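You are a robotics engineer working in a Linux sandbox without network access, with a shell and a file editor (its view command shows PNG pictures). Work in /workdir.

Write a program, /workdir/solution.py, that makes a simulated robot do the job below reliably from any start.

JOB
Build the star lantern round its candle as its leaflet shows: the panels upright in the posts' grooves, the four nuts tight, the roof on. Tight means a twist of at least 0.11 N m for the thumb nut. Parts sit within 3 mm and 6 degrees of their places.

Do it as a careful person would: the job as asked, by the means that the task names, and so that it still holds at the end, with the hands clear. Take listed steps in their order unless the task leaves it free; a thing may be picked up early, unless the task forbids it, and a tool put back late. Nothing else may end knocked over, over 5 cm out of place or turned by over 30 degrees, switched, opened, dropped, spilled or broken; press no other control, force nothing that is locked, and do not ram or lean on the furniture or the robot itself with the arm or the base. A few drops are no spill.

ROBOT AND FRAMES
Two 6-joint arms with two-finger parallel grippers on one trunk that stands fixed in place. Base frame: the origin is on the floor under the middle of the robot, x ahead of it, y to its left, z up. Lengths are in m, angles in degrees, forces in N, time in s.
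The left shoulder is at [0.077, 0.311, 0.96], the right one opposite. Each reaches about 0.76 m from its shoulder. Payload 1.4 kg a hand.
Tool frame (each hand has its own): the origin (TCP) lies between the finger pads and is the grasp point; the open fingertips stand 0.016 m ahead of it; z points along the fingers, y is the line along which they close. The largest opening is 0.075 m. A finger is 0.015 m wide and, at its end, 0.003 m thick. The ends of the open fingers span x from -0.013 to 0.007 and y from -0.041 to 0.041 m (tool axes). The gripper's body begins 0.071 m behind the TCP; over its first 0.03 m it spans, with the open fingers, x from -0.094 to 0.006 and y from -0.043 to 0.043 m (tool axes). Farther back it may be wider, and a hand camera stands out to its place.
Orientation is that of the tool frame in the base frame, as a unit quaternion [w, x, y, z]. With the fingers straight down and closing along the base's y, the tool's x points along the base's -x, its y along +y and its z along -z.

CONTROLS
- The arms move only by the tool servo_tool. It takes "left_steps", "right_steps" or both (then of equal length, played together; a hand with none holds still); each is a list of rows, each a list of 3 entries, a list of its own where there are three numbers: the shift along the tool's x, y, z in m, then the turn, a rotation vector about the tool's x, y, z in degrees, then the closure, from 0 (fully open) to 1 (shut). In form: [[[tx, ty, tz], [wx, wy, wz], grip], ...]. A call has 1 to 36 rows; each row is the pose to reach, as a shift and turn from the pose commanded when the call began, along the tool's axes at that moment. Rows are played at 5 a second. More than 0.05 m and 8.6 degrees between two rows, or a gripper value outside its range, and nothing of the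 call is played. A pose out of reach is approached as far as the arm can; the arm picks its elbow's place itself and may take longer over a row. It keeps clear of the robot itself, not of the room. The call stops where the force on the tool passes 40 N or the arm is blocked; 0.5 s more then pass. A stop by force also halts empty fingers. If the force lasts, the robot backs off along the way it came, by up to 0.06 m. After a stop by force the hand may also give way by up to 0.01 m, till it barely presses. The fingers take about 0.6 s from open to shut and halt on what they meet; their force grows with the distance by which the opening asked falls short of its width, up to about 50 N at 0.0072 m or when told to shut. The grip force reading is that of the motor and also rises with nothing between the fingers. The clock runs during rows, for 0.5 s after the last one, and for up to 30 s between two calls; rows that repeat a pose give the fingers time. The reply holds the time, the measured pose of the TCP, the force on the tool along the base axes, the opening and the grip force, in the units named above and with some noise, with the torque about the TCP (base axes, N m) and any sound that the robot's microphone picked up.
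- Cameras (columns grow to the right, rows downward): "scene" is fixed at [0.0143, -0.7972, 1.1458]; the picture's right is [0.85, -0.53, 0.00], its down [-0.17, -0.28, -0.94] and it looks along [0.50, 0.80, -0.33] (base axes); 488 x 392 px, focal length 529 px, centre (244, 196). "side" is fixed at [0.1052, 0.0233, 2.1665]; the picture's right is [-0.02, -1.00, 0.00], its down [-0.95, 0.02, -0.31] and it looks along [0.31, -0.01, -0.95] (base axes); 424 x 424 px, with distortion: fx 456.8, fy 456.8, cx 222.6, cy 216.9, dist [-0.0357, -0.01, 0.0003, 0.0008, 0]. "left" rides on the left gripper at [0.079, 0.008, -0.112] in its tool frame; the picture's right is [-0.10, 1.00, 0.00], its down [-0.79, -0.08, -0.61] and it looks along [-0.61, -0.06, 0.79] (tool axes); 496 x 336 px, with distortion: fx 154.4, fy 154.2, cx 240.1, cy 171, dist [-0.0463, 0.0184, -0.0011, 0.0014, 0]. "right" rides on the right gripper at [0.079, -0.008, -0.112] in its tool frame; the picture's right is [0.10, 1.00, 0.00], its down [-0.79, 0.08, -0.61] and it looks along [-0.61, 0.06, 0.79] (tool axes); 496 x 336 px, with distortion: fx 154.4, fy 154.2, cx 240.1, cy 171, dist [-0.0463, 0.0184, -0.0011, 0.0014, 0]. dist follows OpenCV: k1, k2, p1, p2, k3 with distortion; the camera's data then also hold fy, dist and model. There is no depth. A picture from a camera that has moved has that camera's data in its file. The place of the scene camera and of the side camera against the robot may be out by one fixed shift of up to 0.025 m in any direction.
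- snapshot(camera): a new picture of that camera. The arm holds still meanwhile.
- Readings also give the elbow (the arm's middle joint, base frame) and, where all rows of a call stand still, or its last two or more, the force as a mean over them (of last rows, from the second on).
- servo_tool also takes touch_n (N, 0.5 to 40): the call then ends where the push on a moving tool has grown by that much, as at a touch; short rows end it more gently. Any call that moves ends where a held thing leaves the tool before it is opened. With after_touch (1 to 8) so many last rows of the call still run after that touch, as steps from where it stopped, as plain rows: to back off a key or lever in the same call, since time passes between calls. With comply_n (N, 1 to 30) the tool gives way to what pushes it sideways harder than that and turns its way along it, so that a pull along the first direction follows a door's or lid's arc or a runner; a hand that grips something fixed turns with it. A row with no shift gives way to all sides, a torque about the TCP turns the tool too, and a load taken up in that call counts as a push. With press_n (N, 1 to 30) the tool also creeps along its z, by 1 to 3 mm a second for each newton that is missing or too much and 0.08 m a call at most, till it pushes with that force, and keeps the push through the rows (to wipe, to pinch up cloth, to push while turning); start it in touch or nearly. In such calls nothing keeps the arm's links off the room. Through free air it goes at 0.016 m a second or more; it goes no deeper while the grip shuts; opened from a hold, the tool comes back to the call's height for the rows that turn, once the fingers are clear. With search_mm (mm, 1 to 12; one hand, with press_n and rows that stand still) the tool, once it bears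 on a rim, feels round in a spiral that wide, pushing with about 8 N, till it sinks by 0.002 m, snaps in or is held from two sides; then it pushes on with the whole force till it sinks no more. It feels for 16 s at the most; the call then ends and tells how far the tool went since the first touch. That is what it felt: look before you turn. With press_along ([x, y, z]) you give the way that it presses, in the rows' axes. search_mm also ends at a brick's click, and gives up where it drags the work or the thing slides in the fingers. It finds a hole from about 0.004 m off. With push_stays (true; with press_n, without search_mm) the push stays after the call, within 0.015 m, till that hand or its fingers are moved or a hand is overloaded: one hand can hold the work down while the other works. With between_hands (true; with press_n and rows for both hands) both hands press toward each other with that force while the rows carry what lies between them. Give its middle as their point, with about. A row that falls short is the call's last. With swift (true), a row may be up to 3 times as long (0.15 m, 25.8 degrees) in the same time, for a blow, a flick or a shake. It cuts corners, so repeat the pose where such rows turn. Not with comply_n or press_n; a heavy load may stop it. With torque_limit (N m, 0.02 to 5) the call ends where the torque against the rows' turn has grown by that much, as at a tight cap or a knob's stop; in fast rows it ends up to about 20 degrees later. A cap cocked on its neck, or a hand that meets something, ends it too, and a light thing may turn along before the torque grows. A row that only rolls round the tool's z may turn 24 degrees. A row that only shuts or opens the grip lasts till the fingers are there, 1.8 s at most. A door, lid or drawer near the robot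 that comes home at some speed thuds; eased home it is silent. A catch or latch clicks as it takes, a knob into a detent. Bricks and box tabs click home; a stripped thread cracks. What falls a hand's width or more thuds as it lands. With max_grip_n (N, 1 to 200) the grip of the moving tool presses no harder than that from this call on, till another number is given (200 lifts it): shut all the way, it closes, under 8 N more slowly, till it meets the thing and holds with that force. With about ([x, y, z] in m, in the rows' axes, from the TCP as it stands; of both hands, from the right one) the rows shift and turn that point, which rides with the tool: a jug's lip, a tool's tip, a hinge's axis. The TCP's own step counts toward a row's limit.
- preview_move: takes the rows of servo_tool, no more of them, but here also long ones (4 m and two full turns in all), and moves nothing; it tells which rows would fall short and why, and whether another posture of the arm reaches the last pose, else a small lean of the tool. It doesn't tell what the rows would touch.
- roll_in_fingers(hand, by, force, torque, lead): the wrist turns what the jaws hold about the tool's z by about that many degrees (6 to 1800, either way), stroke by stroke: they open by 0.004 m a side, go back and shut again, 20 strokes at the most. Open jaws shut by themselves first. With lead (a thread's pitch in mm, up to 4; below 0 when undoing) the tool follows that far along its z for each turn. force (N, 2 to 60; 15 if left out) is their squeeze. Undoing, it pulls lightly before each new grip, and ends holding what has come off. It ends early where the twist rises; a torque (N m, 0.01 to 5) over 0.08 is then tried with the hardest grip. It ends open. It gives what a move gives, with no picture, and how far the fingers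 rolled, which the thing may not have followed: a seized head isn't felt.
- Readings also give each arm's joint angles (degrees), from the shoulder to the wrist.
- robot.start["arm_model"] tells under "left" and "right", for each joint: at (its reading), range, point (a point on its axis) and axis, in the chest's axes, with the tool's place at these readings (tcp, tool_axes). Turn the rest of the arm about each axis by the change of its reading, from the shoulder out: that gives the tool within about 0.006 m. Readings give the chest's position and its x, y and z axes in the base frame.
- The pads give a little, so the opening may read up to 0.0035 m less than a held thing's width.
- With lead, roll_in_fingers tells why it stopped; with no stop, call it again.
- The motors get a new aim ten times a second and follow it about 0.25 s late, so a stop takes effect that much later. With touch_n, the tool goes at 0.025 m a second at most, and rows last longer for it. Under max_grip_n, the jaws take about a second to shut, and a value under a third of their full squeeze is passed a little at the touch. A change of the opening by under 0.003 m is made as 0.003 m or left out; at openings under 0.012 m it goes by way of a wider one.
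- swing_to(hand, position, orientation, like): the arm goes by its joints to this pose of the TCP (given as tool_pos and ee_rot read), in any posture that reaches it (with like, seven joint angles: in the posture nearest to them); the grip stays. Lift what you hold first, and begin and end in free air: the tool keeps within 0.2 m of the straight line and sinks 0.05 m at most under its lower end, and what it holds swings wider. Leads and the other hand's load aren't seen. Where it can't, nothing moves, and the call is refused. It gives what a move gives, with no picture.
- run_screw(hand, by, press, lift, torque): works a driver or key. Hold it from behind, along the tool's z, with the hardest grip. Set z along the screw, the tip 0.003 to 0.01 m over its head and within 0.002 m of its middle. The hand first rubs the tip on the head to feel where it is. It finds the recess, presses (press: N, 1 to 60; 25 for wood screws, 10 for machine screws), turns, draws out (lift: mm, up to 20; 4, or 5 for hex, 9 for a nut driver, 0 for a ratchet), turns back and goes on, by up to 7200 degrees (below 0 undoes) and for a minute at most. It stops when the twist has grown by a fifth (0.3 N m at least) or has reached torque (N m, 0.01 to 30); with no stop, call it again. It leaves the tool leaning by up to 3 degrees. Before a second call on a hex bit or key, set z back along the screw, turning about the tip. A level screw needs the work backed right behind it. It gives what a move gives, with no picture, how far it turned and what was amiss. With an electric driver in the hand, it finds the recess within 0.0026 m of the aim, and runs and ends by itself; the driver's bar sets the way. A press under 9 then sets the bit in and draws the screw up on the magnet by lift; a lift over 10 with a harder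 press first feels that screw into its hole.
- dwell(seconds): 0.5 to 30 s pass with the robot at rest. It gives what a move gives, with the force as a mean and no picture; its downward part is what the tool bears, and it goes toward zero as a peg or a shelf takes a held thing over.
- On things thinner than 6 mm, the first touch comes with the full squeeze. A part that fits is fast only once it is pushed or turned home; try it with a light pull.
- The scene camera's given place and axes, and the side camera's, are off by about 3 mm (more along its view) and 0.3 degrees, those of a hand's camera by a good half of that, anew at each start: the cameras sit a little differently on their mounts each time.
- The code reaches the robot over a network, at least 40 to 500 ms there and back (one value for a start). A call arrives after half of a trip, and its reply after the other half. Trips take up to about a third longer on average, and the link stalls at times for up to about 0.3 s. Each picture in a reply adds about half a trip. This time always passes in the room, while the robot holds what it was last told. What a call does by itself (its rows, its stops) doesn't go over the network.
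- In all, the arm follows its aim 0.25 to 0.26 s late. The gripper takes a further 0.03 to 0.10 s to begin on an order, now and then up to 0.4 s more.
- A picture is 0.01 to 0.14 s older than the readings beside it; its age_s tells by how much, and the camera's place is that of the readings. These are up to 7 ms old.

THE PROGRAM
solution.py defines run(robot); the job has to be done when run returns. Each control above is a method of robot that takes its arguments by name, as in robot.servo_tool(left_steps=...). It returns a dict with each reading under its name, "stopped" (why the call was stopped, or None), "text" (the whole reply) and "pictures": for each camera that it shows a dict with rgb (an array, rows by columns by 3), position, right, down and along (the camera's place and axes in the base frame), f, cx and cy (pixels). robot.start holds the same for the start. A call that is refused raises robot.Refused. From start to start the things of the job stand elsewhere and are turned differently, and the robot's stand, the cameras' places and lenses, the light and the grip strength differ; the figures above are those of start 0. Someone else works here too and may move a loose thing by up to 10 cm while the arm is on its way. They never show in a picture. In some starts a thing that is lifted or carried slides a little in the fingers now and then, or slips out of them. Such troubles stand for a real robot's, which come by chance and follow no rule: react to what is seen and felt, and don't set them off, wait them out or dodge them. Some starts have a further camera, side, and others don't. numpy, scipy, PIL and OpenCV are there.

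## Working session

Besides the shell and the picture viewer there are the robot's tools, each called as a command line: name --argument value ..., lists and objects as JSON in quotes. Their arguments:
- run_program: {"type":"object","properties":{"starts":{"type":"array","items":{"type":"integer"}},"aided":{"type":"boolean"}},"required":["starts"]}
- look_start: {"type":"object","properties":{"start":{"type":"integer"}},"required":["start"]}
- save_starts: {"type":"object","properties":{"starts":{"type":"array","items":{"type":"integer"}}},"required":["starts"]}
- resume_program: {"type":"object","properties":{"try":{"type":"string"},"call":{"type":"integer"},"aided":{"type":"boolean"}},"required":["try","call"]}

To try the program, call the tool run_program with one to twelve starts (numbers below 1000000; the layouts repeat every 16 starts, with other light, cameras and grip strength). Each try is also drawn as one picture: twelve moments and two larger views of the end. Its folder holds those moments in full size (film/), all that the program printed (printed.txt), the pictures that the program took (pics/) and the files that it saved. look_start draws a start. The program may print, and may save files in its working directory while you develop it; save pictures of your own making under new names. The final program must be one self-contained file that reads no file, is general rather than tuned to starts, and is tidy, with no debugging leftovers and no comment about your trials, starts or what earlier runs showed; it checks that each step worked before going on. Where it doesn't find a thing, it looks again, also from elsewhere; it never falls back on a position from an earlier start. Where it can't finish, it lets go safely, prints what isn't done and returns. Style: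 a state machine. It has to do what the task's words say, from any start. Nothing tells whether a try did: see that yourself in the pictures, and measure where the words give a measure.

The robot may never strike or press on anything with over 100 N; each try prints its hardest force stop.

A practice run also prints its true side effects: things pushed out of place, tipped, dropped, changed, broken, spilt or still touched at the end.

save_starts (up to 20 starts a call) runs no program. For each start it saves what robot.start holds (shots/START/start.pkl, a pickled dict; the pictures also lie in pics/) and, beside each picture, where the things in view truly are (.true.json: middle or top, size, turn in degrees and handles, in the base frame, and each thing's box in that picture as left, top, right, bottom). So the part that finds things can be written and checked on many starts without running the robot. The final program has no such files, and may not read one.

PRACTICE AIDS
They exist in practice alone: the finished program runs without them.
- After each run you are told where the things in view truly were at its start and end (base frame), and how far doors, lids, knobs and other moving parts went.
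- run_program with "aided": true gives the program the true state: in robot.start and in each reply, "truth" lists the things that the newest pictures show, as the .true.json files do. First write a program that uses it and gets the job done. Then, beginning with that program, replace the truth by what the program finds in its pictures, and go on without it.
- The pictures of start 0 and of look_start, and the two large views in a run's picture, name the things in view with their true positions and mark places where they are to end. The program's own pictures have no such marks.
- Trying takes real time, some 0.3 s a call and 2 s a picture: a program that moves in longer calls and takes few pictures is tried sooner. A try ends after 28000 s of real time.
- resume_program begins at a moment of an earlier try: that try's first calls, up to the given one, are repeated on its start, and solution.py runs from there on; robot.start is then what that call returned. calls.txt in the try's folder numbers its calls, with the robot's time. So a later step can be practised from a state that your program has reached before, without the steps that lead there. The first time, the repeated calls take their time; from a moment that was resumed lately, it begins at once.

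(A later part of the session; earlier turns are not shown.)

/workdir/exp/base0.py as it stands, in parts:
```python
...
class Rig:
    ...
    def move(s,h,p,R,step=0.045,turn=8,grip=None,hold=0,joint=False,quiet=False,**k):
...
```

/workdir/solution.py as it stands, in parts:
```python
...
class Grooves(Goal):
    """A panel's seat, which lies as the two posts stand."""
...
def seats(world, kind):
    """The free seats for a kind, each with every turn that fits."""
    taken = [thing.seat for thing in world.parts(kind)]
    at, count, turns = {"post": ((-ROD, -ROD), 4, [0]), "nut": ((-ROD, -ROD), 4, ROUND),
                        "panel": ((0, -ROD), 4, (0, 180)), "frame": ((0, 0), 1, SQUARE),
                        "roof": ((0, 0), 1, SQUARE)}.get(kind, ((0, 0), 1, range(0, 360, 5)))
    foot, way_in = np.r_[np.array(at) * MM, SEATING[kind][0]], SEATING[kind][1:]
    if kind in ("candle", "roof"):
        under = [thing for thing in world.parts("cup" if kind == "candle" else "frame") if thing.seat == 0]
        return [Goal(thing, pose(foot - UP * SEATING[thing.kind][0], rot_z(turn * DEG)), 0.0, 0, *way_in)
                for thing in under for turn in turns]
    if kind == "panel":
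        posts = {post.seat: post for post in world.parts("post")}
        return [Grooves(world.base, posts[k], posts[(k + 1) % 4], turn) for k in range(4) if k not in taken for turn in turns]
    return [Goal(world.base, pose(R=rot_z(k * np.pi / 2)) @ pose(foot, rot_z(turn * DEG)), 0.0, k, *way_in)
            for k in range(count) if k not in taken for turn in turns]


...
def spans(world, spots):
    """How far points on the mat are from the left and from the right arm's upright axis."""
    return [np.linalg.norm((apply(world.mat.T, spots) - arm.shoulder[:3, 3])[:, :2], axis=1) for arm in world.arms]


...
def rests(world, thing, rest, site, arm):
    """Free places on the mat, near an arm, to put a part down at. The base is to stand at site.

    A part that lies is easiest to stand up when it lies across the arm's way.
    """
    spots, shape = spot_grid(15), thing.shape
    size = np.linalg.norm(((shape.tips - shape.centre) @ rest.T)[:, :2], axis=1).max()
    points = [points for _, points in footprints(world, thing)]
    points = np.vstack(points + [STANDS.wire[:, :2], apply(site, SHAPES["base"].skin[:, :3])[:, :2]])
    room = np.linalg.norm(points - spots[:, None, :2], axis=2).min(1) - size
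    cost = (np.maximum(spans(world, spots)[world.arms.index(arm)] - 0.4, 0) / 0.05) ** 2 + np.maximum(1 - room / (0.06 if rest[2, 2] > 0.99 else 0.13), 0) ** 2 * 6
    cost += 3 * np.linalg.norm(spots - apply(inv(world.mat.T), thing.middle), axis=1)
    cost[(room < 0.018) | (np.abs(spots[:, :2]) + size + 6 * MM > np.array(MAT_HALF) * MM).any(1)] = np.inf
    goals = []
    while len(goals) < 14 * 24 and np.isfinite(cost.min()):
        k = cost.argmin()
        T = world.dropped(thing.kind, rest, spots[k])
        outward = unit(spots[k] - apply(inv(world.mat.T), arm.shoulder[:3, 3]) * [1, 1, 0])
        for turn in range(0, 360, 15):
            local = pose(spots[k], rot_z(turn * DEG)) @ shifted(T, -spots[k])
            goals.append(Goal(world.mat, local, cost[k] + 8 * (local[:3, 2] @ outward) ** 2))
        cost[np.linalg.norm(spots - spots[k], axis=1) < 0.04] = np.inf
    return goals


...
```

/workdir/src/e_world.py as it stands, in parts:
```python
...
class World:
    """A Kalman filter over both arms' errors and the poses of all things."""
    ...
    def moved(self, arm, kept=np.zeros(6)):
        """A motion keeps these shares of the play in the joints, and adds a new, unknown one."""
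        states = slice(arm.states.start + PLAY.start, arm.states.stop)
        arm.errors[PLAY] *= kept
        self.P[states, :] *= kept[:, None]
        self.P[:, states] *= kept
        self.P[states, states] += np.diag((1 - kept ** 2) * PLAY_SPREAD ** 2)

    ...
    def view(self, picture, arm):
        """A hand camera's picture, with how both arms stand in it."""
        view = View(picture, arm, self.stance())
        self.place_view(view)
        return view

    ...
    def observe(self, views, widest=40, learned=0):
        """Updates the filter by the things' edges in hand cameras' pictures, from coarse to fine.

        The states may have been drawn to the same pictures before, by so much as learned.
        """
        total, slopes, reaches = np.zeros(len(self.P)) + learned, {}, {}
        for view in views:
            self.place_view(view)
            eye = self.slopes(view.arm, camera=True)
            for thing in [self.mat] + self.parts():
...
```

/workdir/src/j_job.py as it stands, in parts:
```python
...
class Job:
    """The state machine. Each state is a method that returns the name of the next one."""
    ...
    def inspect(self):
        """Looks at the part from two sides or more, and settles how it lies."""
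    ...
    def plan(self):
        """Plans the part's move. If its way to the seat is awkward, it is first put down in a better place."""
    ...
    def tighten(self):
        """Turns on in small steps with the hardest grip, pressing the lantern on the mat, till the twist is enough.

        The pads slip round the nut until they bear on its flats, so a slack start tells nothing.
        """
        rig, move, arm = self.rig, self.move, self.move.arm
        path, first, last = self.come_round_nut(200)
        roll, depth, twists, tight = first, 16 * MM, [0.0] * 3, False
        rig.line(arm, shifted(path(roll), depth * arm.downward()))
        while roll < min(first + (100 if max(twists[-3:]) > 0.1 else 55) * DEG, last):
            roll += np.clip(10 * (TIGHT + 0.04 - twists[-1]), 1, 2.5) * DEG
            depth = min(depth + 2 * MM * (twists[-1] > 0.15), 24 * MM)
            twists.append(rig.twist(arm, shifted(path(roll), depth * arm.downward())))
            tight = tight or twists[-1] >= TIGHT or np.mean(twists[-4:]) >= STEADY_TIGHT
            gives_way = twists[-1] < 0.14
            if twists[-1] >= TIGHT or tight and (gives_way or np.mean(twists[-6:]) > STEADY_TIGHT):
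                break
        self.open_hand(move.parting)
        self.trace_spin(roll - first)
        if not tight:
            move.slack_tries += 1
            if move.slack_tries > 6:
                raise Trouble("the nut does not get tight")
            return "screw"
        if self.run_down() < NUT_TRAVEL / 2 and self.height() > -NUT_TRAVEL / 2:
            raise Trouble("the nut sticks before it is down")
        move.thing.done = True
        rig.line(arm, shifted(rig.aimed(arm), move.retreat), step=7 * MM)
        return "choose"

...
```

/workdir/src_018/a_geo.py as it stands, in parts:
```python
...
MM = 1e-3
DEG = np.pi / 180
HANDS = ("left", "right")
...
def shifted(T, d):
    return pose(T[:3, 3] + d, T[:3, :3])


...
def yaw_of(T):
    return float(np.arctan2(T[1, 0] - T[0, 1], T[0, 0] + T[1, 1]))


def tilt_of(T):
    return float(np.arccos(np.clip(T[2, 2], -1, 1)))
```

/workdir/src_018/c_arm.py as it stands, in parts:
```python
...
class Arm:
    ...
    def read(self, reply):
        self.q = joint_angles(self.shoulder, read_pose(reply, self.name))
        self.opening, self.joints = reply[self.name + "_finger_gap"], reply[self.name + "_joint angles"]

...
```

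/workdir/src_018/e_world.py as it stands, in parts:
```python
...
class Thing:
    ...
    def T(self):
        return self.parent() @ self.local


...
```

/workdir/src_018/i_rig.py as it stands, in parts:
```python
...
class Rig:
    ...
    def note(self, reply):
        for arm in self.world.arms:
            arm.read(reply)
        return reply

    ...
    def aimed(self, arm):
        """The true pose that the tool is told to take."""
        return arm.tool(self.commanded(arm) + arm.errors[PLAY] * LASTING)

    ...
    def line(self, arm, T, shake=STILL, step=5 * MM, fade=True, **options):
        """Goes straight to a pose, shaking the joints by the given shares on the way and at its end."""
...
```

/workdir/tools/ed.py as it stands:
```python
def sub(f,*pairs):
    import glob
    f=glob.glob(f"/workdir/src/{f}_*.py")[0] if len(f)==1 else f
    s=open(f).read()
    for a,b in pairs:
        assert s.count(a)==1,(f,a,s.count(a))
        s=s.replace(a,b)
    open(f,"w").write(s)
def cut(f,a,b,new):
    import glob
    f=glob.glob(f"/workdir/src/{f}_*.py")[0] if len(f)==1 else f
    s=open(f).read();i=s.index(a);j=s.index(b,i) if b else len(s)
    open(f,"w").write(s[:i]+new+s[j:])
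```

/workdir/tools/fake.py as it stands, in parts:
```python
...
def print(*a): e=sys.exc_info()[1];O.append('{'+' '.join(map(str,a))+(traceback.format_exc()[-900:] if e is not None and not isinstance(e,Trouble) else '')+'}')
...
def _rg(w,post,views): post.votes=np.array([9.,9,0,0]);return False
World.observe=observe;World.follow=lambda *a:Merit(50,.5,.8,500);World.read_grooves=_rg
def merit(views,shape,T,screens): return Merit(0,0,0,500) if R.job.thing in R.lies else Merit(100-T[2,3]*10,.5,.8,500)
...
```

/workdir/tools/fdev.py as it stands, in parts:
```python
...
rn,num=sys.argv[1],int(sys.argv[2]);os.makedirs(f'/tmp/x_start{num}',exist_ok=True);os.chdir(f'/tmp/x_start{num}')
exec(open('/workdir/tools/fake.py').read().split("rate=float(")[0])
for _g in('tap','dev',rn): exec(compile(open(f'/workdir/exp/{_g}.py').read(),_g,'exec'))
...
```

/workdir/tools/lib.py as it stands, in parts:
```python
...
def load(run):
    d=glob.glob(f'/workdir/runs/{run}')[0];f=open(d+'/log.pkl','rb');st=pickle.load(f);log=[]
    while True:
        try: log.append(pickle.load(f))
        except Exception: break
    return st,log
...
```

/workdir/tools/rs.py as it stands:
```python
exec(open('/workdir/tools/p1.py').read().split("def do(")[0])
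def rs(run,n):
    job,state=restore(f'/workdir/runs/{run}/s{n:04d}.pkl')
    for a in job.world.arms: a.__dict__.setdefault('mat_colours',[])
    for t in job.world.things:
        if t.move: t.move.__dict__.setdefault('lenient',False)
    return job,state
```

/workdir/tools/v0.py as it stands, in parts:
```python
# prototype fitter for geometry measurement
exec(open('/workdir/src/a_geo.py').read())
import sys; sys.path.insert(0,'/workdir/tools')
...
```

```bash
cd /workdir && grep -n "setback" runs/018_*/out.txt | cut -c1-200; grep -n "setback in \(carry\|lift\|align\|put\)" runs/01[46]_*/out.txt | cut -c1-220
```

```text
runs/018_start80/out.txt:597:setback in screw: stopped in row 1 (left hand): the held thing left the tool; the commanded pose is now the measured one
runs/018_start82/out.txt:428:setback in screw: stopped in row 1 (left hand): the held thing left the tool; the commanded pose is now the measured one
runs/018_start83/out.txt:512:setback in inspect: the nut is not where it was
runs/018_start84/out.txt:380:setback in inspect: the nut is not where it was
runs/018_start84/out.txt:632:setback in insert: the nut does not go in
runs/018_start86/out.txt:162:setback in carry: stopped in row 8 (left hand): the held thing left the tool; the commanded pose is now the measured one
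runs/018_start87/out.txt:621:setback in carry: stopped in row 10 (right hand): the held thing left the tool; the commanded pose is now the measured one
runs/018_start87/out.txt:705:setback in carry: stopped in row 13 (right hand): the held thing left the tool; the commanded pose is now the measured one
runs/018_start89/out.txt:230:setback in insert: the panel does not go in
runs/018_start92/out.txt:151:setback in insert: the post does not go in
runs/018_start93/out.txt:540:setback in take: the nut is not in the fingers
runs/018_start93/out.txt:565:setback in align: the nut is not over its seat
runs/018_start93/out.txt:678:setback in align: the nut is not over its seat
runs/018_start94/out.txt:47:setback in take: the cup is not where it was
runs/018_start94/out.txt:145:setback in take: the right arm finds no way back
runs/018_start94/out.txt:316:setback in insert: the panel does not go in
runs/018_start94/out.txt:533:setback in align: the nut is not over its seat
runs/018_start95/out.txt:522:setback in inspect: the nut is not where it was
runs/014_start34/out.txt:165:setback in align: the cup does not come to rest over its seat
runs/014_start34/out.txt:169:setback in carry: there is no free way
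runs/014_start34/out.txt:173:setback in carry: there is no free way
runs/014_start34/out.txt:177:setback in carry: there is no free way
runs/014_start34/out.txt:181:setback in carry: there is no free way
runs/014_start34/out.txt:185:setback in carry: there is no free way
runs/014_start34/out.txt:189:setback in carry: there is no free way
runs/014_start34/out.txt:193:setback in carry: there is no free way
runs/014_start34/out.txt:197:setback in carry: there is no free way
runs/014_start34/out.txt:201:setback in carry: there is no free way
runs/014_start35/out.txt:330:setback in carry: out of reach
runs/014_start35/out.txt:334:setback in carry: out of reach
runs/014_start35/out.txt:338:setback in carry: out of reach
runs/014_start35/out.txt:342:setback in carry: out of reach
runs/014_start35/out.txt:346:setback in carry: out of reach
runs/014_start35/out.txt:350:setback in carry: out of reach
runs/014_start35/out.txt:354:setback in carry: out of reach
runs/014_start41/out.txt:155:setback in align: the post does not come to rest over its seat
runs/014_start41/out.txt:201:setback in align: the post does not come to rest over its seat
runs/014_start41/out.txt:314:setback in align: the right arm fell short
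runs/014_start41/out.txt:319:setback in align: the right arm fell short
runs/014_start41/out.txt:324:setback in align: the right arm fell short
runs/014_start41/out.txt:329:setback in align: the right arm fell short
runs/014_start41/out.txt:334:setback in align: the right arm fell short
runs/014_start41/out.txt:339:setback in align: the right arm fell short
runs/014_start41/out.txt:344:setback in align: the right arm fell short
runs/014_start45/out.txt:324:setback in carry: there is no free way
runs/014_start45/out.txt:328:setback in carry: there is no free way
runs/014_start45/out.txt:332:setback in carry: there is no free way
runs/014_start45/out.txt:336:setback in carry: there is no free way
runs/014_start45/out.txt:340:setback in carry: there is no free way
runs/014_start45/out.txt:344:setback in carry: there is no free way
runs/014_start45/out.txt:348:setback in carry: there is no free way
runs/014_start47/out.txt:408:setback in align: the roof does not come to rest over its seat
runs/014_start47/out.txt:456:setback in align: the roof does not come to rest over its seat
runs/014_start47/out.txt:468:setback in align: the roof does not come to rest over its seat
runs/014_start47/out.txt:480:setback in align: the roof does not come to rest over its seat
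runs/014_start47/out.txt:506:setback in align: the roof does not come to rest over its seat
runs/014_start47/out.txt:518:setback in align: the roof does not come to rest over its seat
runs/014_start47/out.txt:530:setback in align: the roof does not come to rest over its seat
runs/016_start48/out.txt:389:setback in align: the frame does not come to rest over its seat
runs/016_start56/out.txt:70:setback in align: the cup has slid in the fingers
runs/016_start57/out.txt:209:setback in align: the panel does not come to rest over its seat
runs/016_start58/out.txt:57:setback in carry: stopped in row 11 (left hand): the held thing left the tool; the commanded pose is now the measured one
runs/016_start59/out.txt:180:setback in carry: the left arm fell short
runs/016_start62/out.txt:626:setback in align: out of reach
runs/016_start62/out.txt:648:setback in carry: stopped in row 5 (right hand): the held thing left the tool; the commanded pose is now the measured one
runs/016_start62/out.txt:671:setback in align: out of reach
runs/016_start62/out.txt:773:setback in align: the base is not where it was
runs/016_start62/out.txt:803:setback in align: the base is not where it was
runs/016_start62/out.txt:814:setback in align: the base is not where it was
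```

```bash
cd /workdir && export OMP_NUM_THREADS=1 OPENBLAS_NUM_THREADS=1 && python - <<'E'
exec(open('tools/ed.py').read())
sub('j',('''        move.thing.done = True
        rig.line(arm, shifted(rig.aimed(arm), move.retreat), step=7 * MM)
''','''        print(f"a nut is tight: {max(twists):.2f} N m")
        move.thing.done = True
        rig.line(arm, shifted(rig.aimed(arm), move.retreat), step=7 * MM)
'''))
sub('tools/fake.py',("World.observe=observe;","refine=lambda v,s,T,*a:T;World.read_star=lambda *a:None;World.observe=observe;"))
E
cat tools/p1.py | head -30; cat exp/pk.py; grep -n "tighten" runs/018_start93/out.txt | head; ls runs/018_start93/s*.pkl | tr '\n' ' ' | sed 's#runs/018_start93/##g' | cut -c1-2500
```

```text
exec(open('/workdir/tools/lib.py').read())
def world_of(s):
    st=pickle.load(open(f'/workdir/shots/{s}/start.pkl','rb'));T={}
    for f in glob.glob(f'/workdir/shots/{s}/pics/*.true.json'):
        for t in json.load(open(f))['things']: T[(t['name'],tuple(t['centre']))]=t
    tr=list(T.values());w=World(st);w.put(w.mat,truth_mat(tr),spread(1,1))
    for t in tr:
        k=KIND[t['name']];th=[x for x in w.things if x.kind==k and not x.known][0];c=apply(inv(w.mat.T),t['centre']);R=rot_z(t['yaw']*DEG-yaw_of(w.mat.T))
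        if t['tilt']>80: R=R@rot_x(np.pi/2)
        elif t['tilt']>5: R=rot_exp(np.array([0,-1.,0] if abs(c[0])>.17 else [-np.sign(c[1]),0,0])*t['tilt']*DEG)@R
        w.put(th,w.mat.T@w.dropped(k,R,c),spread(1,1))
    for a in w.arms: a.q=PARKED.copy();a.errors[:]=0
    return w
def do(w,c,m):
    t=m.thing;a=m.arm;P=t.T@m.taken;Q=m.goal.T@m.held
    o=f'{t.kind[:4]}{"" if m.goal.seat is None else m.goal.seat}{a.name[0].upper()}{c:.0f}({np.degrees(np.arccos(-P[2,2])):.0f}/{np.degrees(np.arccos(-Q[2,2])):.0f})'
    sl=np.degrees(norm(offset(m.taken,m.held)[3:]))
    if sl>1: o+=f's{sl:.0f}'
    if m.width>.07: o+='EDGE'
    t.carrier,t.local,t.seat=m.goal.carrier,m.goal.local,m.goal.seat
    return o
def relay(w,t,site):
    for R,_ in RESTS[t.kind]:
        c,m=plan_move(w,t,rests(w,t,R,site))
        if m: return '~'+do(w,c,m)
    return 'NORELAY-'+t.kind
if __name__=='__main__':
  for s in map(int,sys.argv[1:]):
    w=world_of(s);t0=time.time();g,bl=work_spots(w)[0];o=[f'{s}: spot {g.T[:2,3].round(3)} {np.degrees(yaw_of(g.T)):.0f} c{g.cost:.1f}']
    for t in bl: o.append(relay(w,t,g.local))


import pickle as _pickle, io as _io
class _P(_pickle.Pickler):
    def persistent_id(s,o):
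        g=globals()
        if isinstance(o,type) and g.get(o.__name__) is o and not o.__module__.startswith(('scipy','numpy')): return ('c',o.__name__)
        if isinstance(o,Shape):
            for k,v in SHAPES.items():
                if v is o: return ('s',k)
            for k,v in g.items():
                if v is o: return ('c',k)
        if type(o).__name__=='Tap': return ('r',0)
    def reducer_override(s,o):
        if type(o).__name__=='View':
            return (type(o).__new__,(type(o),),{k:v for k,v in o.__dict__.items() if k not in('image','chances','screens')}) if 0 else (_view,({k:v for k,v in o.__dict__.items() if k not in('image','chances','screens')},))
        return NotImplemented
class _view:
    def __new__(c,d):
        v=View.__new__(View);v.__dict__.update(d);v.image=v.rgb.astype(np.float32);c=log_colours(v.rgb);v.chances=tone_chances(c-mat_colour(c));v.screens=[];return v
class _U(_pickle.Unpickler):
    robot=None
    def persistent_load(s,p): return {'c':lambda:globals()[p[1]],'s':lambda:SHAPES[p[1]],'r':lambda:s.robot}[p[0]]()
def save(o,f): _P(open(f,'wb'),4).dump(o)
def restore(f,robot=None):
    u=_U(open(f,'rb'));u.robot=robot;return u.load()
427:#661 t=1424 r=4539 cpu=162 tighten nut left turned2504
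496:#780 t=1747 r=5921 cpu=177 tighten nut left turned2250
636:#992 t=2266 r=8054 cpu=204 tighten nut right turned2472
788:#1281 t=2925 r=11522 cpu=239 tighten nut left turned2328
s0039.pkl s0043.pkl s0052.pkl s0055.pkl s0060.pkl s0065.pkl s0075.pkl s0079.pkl s0084.pkl s0088.pkl s0098.pkl s0102.pkl s0107.pkl s0111.pkl s0120.pkl s0121.pkl s0130.pkl s0133.pkl s0138.pkl s0142.pkl s0151.pkl s0153.pkl s0174.pkl s0180.pkl s0185.pkl s0190.pkl s0199.pkl s0200.pkl s0206.pkl s0218.pkl s0223.pkl s0228.pkl s0239.pkl s0240.pkl s0252.pkl s0264.pkl s0269.pkl s0274.pkl s0283.pkl s0284.pkl s0290.pkl s0302.pkl s0307.pkl s0312.pkl s0321.pkl s0322.pkl s0328.pkl s0340.pkl s0345.pkl s0349.pkl s0359.pkl s0360.pkl s0372.pkl s0384.pkl s0389.pkl s0393.pkl s0402.pkl s0403.pkl s0415.pkl s0427.pkl s0432.pkl s0436.pkl s0447.pkl s0449.pkl s0461.pkl s0473.pkl s0478.pkl s0482.pkl s0491.pkl s0492.pkl s0501.pkl s0513.pkl s0518.pkl s0522.pkl s0531.pkl s0533.pkl s0539.pkl s0545.pkl s0550.pkl s0554.pkl s0564.pkl s0566.pkl s0573.pkl s0575.pkl s0580.pkl s0661.pkl s0680.pkl s0684.pkl s0693.pkl s0695.pkl s0698.pkl s0700.pkl s0705.pkl s0780.pkl s0818.pkl s0822.pkl s0834.pkl s0837.pkl s0844.pkl s0848.pkl s0862.pkl s0863.pkl s0864.pkl s0867.pkl s0870.pkl s0875.pkl s0879.pkl s0888.pkl s0890.pkl s0903.pkl s0905.pkl s0910.pkl s0992.pkl s1023.pkl s1027.pkl s1039.pkl s1040.pkl s1041.pkl s1043.pkl s1046.pkl s1051.pkl s1055.pkl s1064.pkl s1065.pkl s1072.pkl s1074.pkl s1079.pkl s1281.pkl s1295.pkl s1299.pkl s1308.pkl s1311.pkl s1317.pkl s1320.pkl s1325.pkl s1327.pkl 
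```

```bash
cd /workdir && export OMP_NUM_THREADS=1 OPENBLAS_NUM_THREADS=1 && (timeout 550 python tools/fake.py 0 1 8 > /tmp/fa.txt 2>&1 & timeout 550 python tools/fake.py 0.004 10 11 > /tmp/fb.txt 2>&1; wait); cat /tmp/fa.txt /tmp/fb.txt | cut -c1-1800
```

```text
1 base~L(10/10)c0 @418,139,2 cup0L(18/18)c1 cand0L(6/6)c1 post0L(0/0)c1 post1L(0/0)c1 post3L(18/18)c1 post2L(18/18)c1 pane0L(0/0)c0 pane2L(12/12)c1 pane3L(31/30)c4s6 pane1L(30/30)c6E35 fram0R(24/24)c2 nut0L(0/0)c1 <l228> {a nut is tight: 0.30 N m} nut1L(0/0)c1 <l228> {a nut is tight: 0.30 N m} nut2L(6/6)c1 <l228> {a nut is tight: 0.30 N m} nut3L(12/12)c1 <l228> {a nut is tight: 0.30 N m} roof0R(30/30)c2 {the lantern is built} | t=1948 n=883 cpu=29 mem=128
8 base~R(0/0)c0 @357,22,-0 cup0L(9/18)c1 cand0R(6/6)c0 post1L(0/0)c1 post2R(12/12)c1 post0L(18/18)c1 post3L(24/24)c2 pane0L(6/6)c0 pane1L(6/6)c0 pane2L(12/12)c1 pane3L(19/18)c3s6 fram0R(0/0)c0 nut0L(0/0)c1 <l228> {a nut is tight: 0.30 N m} nut1R(0/0)c1 <l228> {a nut is tight: 0.30 N m} nut2R(0/0)c1 <l228> {a nut is tight: 0.30 N m} nut3R(0/0)c1 <r228> {a nut is tight: 0.30 N m} roof0R(6/6)c0 {the lantern is built} | t=1932 n=893 cpu=29 mem=128
10 cup~L(0/0)c1 cand~L(0/0)c1 base~L(10/10)c0 @409,128,1 cup0L(18/18)c1 cand0L(6/6)c1 post0L(0/0)c1 post3L(0/0)c1 post~L(18/18)c2 post1L(6/6)c1 post2L(18/18)c1 pane0L(0/0)c0 pane3L(0/0)c0 pane2L(13/12)c3s6 pane1L(30/30)c6E35 fram0R(18/18)c2 nut1L(0/0)c1 <l228> {a nut is tight: 0.30 N m} nut0L(12/12)c1 <l228> STOP {setback in screw: stop} <l228> {a nut is tight: 0.30 N m} nut2R(24/24)c3 <l228> {a nut is tight: 0.30 N m} nut3R(36/36)c4 <l228> {a nut is tight: 0.30 N m} roof0R(30/30)c2 {the lantern is built} | t=2128 n=966 cpu=37 mem=222
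11 cup~L(0/0)c1 base~L(0/0)c0 @265,12,-0 cup0L(18/18)c2 cand0R(6/6)c0 post0L(0/0)c1 post3L(0/0)c1 post2L(0/0)c1 post1L(6/6)c1 pane3L(0/0)c0 pane2L(0/0)c0 pane1L(6/6)c0 pane0L(6/6)c0 fram0R(0/0)c0 nut0L(0/0)c1 <l228> {a nut is tight: 0.30 N m} nut3L(0/0)c1 SLIP tilt0 {setback in insert: slip} nut3R(0/0)c1 <l228> {a nut is tight: 0.30 N m} nut1R(12/12)c1 <l228> {a nut is tight: 0.30 N m} nut2L(0/0)c1 <l228> {a nut is tight: 0.30 N m} roof0R(0/0)c0 {the lantern is built} | t=2092 n=945 cpu=65 mem=222
```

```bash
cd /workdir && export OMP_NUM_THREADS=1 OPENBLAS_NUM_THREADS=1 && cat > /tmp/t9.py <<'E'
exec(open('/workdir/tools/rs.py').read())
for run,n in (('018_start93',661),('018_start93',780),('018_start80',None)):
    if n is None:
        n=int([l for l in open(f'/workdir/runs/{run}/out.txt') if ' tighten nut' in l][0].split()[0][1:])
    st,log=load(run)
    job,state=rs(run,n);w=job.world
    job.rig.robot=R=Rep(st,log,n)
    # feed as last snapshot the first one of this stroke (lantern then unspun)
    first=[e for e in log[n:] if e[0]=='snapshot'][0]
    old=Job.trace_spin
    def ts(self,most):
        R.snapshot=lambda **k:first[2]
        y=yaw_of(w.base.T);p=w.base.T[:3,3].copy();t=time.time();old(self,most)
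        print('trace',round(most/DEG),'dyaw',round((yaw_of(w.base.T)-y)/DEG,2),'dp',(w.base.T[:3,3]-p)*1e3,'cpu',round(time.time()-t,1))
    Job.trace_spin=ts
    print(run,n,state,'->',job.tighten());Job.trace_spin=old
    del log
E
python /tmp/t9.py; ls runs/017_start71/s04*.pkl runs/017_start73/s05*.pkl | tr '\n' ' '; grep -n "inspect panel" runs/017_start71/out.txt runs/017_start73/out.txt
```

```text
trace 24 dyaw -0.0 dp [0.011 0.022 0.024] cpu 0.7
a nut is tight: 0.29 N m
018_start93 661 tighten -> choose
trace 30 dyaw -0.02 dp [-0.001  0.022  0.077] cpu 1.0
a nut is tight: 0.23 N m
018_start93 780 tighten -> choose
trace 43 dyaw -0.01 dp [-0.045 -0.19   0.014] cpu 1.0
a nut is tight: 0.26 N m
018_start80 640 tighten -> choose
runs/017_start71/s0406.pkl runs/017_start71/s0407.pkl runs/017_start71/s0413.pkl runs/017_start71/s0425.pkl runs/017_start71/s0430.pkl runs/017_start71/s0434.pkl runs/017_start71/s0444.pkl runs/017_start71/s0448.pkl runs/017_start71/s0451.pkl runs/017_start71/s0457.pkl runs/017_start71/s0461.pkl runs/017_start71/s0473.pkl runs/017_start71/s0475.pkl runs/017_start71/s0490.pkl runs/017_start73/s0508.pkl runs/017_start73/s0520.pkl runs/017_start73/s0525.pkl runs/017_start73/s0530.pkl runs/017_start73/s0541.pkl runs/017_start73/s0546.pkl runs/017_start73/s0549.pkl runs/017_start73/s0555.pkl runs/017_start73/s0559.pkl runs/017_start73/s0577.pkl runs/017_start73/s0579.pkl runs/017_start73/s0591.pkl runs/017_start73/s0597.pkl runs/017_start71/out.txt:262:#391 t=875 r=2216 cpu=115 inspect panel
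runs/017_start71/out.txt:290:#430 t=951 r=2434 cpu=121 inspect panel
runs/017_start71/out.txt:311:#457 t=1016 r=2559 cpu=126 inspect panel
runs/017_start71/out.txt:388:#573 t=1228 r=3263 cpu=146 inspect panel
runs/017_start71/out.txt:419:#617 t=1315 r=3513 cpu=153 inspect panel
runs/017_start73/out.txt:276:#424 t=919 r=2349 cpu=125 inspect panel
runs/017_start73/out.txt:312:#483 t=1034 r=2659 cpu=136 inspect panel
runs/017_start73/out.txt:341:#525 t=1111 r=2924 cpu=144 inspect panel
runs/017_start73/out.txt:363:#555 t=1178 r=3059 cpu=149 inspect panel
runs/017_start73/out.txt:394:#602 t=1272 r=3276 cpu=158 inspect panel
```

```bash
cd /workdir && export OMP_NUM_THREADS=1 OPENBLAS_NUM_THREADS=1 && cat > /tmp/t10.py <<'E'
exec(open('/workdir/tools/rs.py').read())
for run,n in (('017_start71',457),('017_start73',555),('017_start71',430)):
    st,log=load(run)
    job,state=rs(run,n);w=job.world;t=job.thing
    job.rig.robot=R=Rep(st,log,n)
    shotsn=[e for e in log[n:] if e[0]=='snapshot'][:2]
    def vo(points,count,dist,before=()):
        out=[];k=n
        for e in log[n:]:
            if e[0]=='snapshot':
                a=w.arms[HANDS.index(e[1]['camera'])];w.moved(a);v=w.view(e[2]['pictures'][a.name],a);w.observe([v]);out.append(v)
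                if len(out)==2: return out
            else: job.rig.note(e[2])
    job.views_of=vo
    print(run,'before tilt',round(tilt_of(t.T)/DEG),t.middle)
    s=job.inspect();print(s,'after tilt',round(tilt_of(t.T)/DEG),t.middle)
    t0=time.time();s=job.plan();m=job.move;print(s,m.arm.name,m.goal.seat,round(m.cost,1),'width',m.width,'goal tilt',round(tilt_of(m.goal.T)/DEG),'cpu',round(time.time()-t0))
    del log
E
python /tmp/t10.py
```

```text
017_start71 before tilt 76 [0.457 0.248 0.761]
plan after tilt 104 [0.457 0.249 0.761]
take left 1 18.6 width 0.07200000000000001 goal tilt 0 cpu 0
017_start73 before tilt 98 [0.546 0.12  0.761]
plan after tilt 82 [0.546 0.117 0.761]
take left 2 19.2 width 0.07200000000000001 goal tilt 0 cpu 0
017_start71 before tilt 1 [0.346 0.092 0.808]
plan after tilt 1 [0.346 0.091 0.808]
take left 1 0.2 width 0.004 goal tilt 0 cpu 0
```

```bash
cd /workdir && cat src/[a-y]_*.py > solution.py && python -m py_compile solution.py && (python -m pyflakes solution.py 2>/dev/null || echo nopyflakes); awk 'length>125{print FILENAME":"FNR": "length}' solution.py; grep -nE "open\(|pickle|truth|import " solution.py; wc -l solution.py; python - <<'E'
import ast,re,collections
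s=open('/workdir/solution.py').read();t=ast.parse(s)
names=collections.Counter(re.findall(r'[A-Za-z_]\w*',s))
for n in ast.walk(t):
    if isinstance(n,(ast.FunctionDef,ast.ClassDef)) and names[n.name]<2: print('unused',n.name)
    if isinstance(n,ast.Assign):
        for x in ast.walk(n.targets[0]):
            if isinstance(x,ast.Name) and names[x.id]<2: print('unused var',x.id)
            if isinstance(x,ast.Attribute) and names[x.attr]<2: print('unused attr',x.attr)
print([i+1 for i,(a,b,c) in enumerate(zip(s.split('\n'),s.split('\n')[1:],s.split('\n')[2:])) if not(a or b or c)])
E
grep -n "#" solution.py | cut -c1-160
```

```text
nopyflakes
solution.py:1557: 126
solution.py:1618: 163
9:import collections
10:import contextlib
11:import functools
12:import itertools
14:import cv2
15:import numpy as np
16:from scipy.spatial import ConvexHull
17:from scipy.spatial.transform import Rotation
2706 solution.py
unused __len__
[103]
25:# ---------------------------------------------------------------- poses
106:# ---------------------------------------------------------------- shapes
234:# The kit, in mm. Each part's origin is the middle of its foot.
349:# A finger's sections along the tool's z: z, least x, inner and outer face beyond the opening.
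391:# ---------------------------------------------------------------- arms
398:# An arm's errors: joint offsets, sag per N m, the shoulder's place, two link lengths,
399:# the camera's mount, and the play that the last motion has left in the joints.
545:# ---------------------------------------------------------------- pictures
547:# Colours are log(red / green), log(blue / green) and log(green), less those of the mat.
548:# Per tone one row or more: the first two, their change with the third, their spreads
549:# and correlation, then the third and its spread.
758:# How a part may be pushed about where it lies, and how far its edges are sought, in pixels.
867:# ---------------------------------------------------------------- the filter
870:# The doubt about a part that has just been found: flat on its ground, nearly so, or leaning.
1139:# ---------------------------------------------------------------- finding things
1311:# ---------------------------------------------------------------- free space
1451:# ---------------------------------------------------------------- grasps and places
1503:# Per kind: its foot over the base's foot when seated, how far it slides in, and the height it comes down from.
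1510:# How far a part that could not be stood up all the way may lean when let go, and still settle on its foot.
1788:# ---------------------------------------------------------------- moving and looking
1790:# A fading shake of the joints frees them of their friction, so that they come to rest on their aim.
1944:# ---------------------------------------------------------------- the job
1948:# The height over its seat, in mm, up to which a part is seen as home.
1955:# The twist to read off a tight nut, in N m, once or as a mean. These leave room for the joints' friction.
1961:# How a part may creep or slide between the pads, and how it may be pushed about where it lies.
1965:# The right arm's first looks: a point on the mat in mm, the tool's tilt, side lean and roll, the camera's height.
2002:    # ---- moving about and looking
2128:    # ---- states: finding and choosing
2270:    # ---- states: moving a part
2527:    # ---- states: the nuts
2643:    # ---- states: setbacks and the end
```

```bash
cd /workdir && export OMP_NUM_THREADS=1 OPENBLAS_NUM_THREADS=1 && python - <<'E'
exec(open('tools/ed.py').read())
sub('h',('''    cost = (np.maximum(spans(world, spots)[world.arms.index(arm)] - 0.4, 0) / 0.05) ** 2 + np.maximum(1 - room / (0.06 if rest[2, 2] > 0.99 else 0.13), 0) ** 2 * 6
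''','''    cost = (np.maximum(spans(world, spots)[world.arms.index(arm)] - 0.4, 0) / 0.05) ** 2
    cost += np.maximum(1 - room / (0.06 if rest[2, 2] > 0.99 else 0.13), 0) ** 2 * 6
'''),('''        return [Grooves(world.base, posts[k], posts[(k + 1) % 4], turn) for k in range(4) if k not in taken for turn in turns]
''','''        return [Grooves(world.base, posts[k], posts[(k + 1) % 4], turn)
                for k in range(4) if k not in taken for turn in turns]
'''))
sub('j',("# How a part may creep or slide between the pads, and how it may be pushed about where it lies.","# How a part may creep or slide between the pads."))
s=open('src/a_geo.py').read().rstrip('\n')+'\n';open('src/a_geo.py','w').write(s)
E
cat src/[a-y]_*.py > solution.py && python -m py_compile solution.py && sed -n 98,108p solution.py && timeout 300 python tools/fake.py 0 10 | cut -c1-700; rm -rf src_019; cp -r src src_019; cp solution.py solution_019.py
df -h /workdir | tail -1
```

```text
    return float(np.arctan2(T[1, 0] - T[0, 1], T[0, 0] + T[1, 1]))


def tilt_of(T):
    return float(np.arccos(np.clip(T[2, 2], -1, 1)))


# ---------------------------------------------------------------- shapes

TEAL, BROWN, BRASS, WOOD, BLUE, WAX, RED, TABLE, GREY = range(9)

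10 cup~L(0/0)c1 cand~L(0/0)c1 base~L(10/10)c0 @409,128,1 cup0L(18/18)c1 cand0L(6/6)c1 post0L(0/0)c1 post3L(0/0)c1 post~L(18/18)c2 post1L(6/6)c1 post2L(18/18)c1 pane0L(0/0)c0 pane3L(0/0)c0 pane2L(13/12)c3s6 pane1L(30/30)c6E35 fram0R(18/18)c2 nut1L(0/0)c1 <l228> {a nut is tight: 0.30 N m} nut0L(12/12)c1 <l228> {a nut is tight: 0.30 N m} nut2R(24/24)c3 <l228> {a nut is tight: 0.30 N m} nut3R(36/36)c4 <l228> {a nut is tight: 0.30 N m} roof0R(30/30)c2 {the lantern is built} | t=2112 n=960 cpu=32 mem=222
/dev/vda        252G   23G   59G  29% /
```

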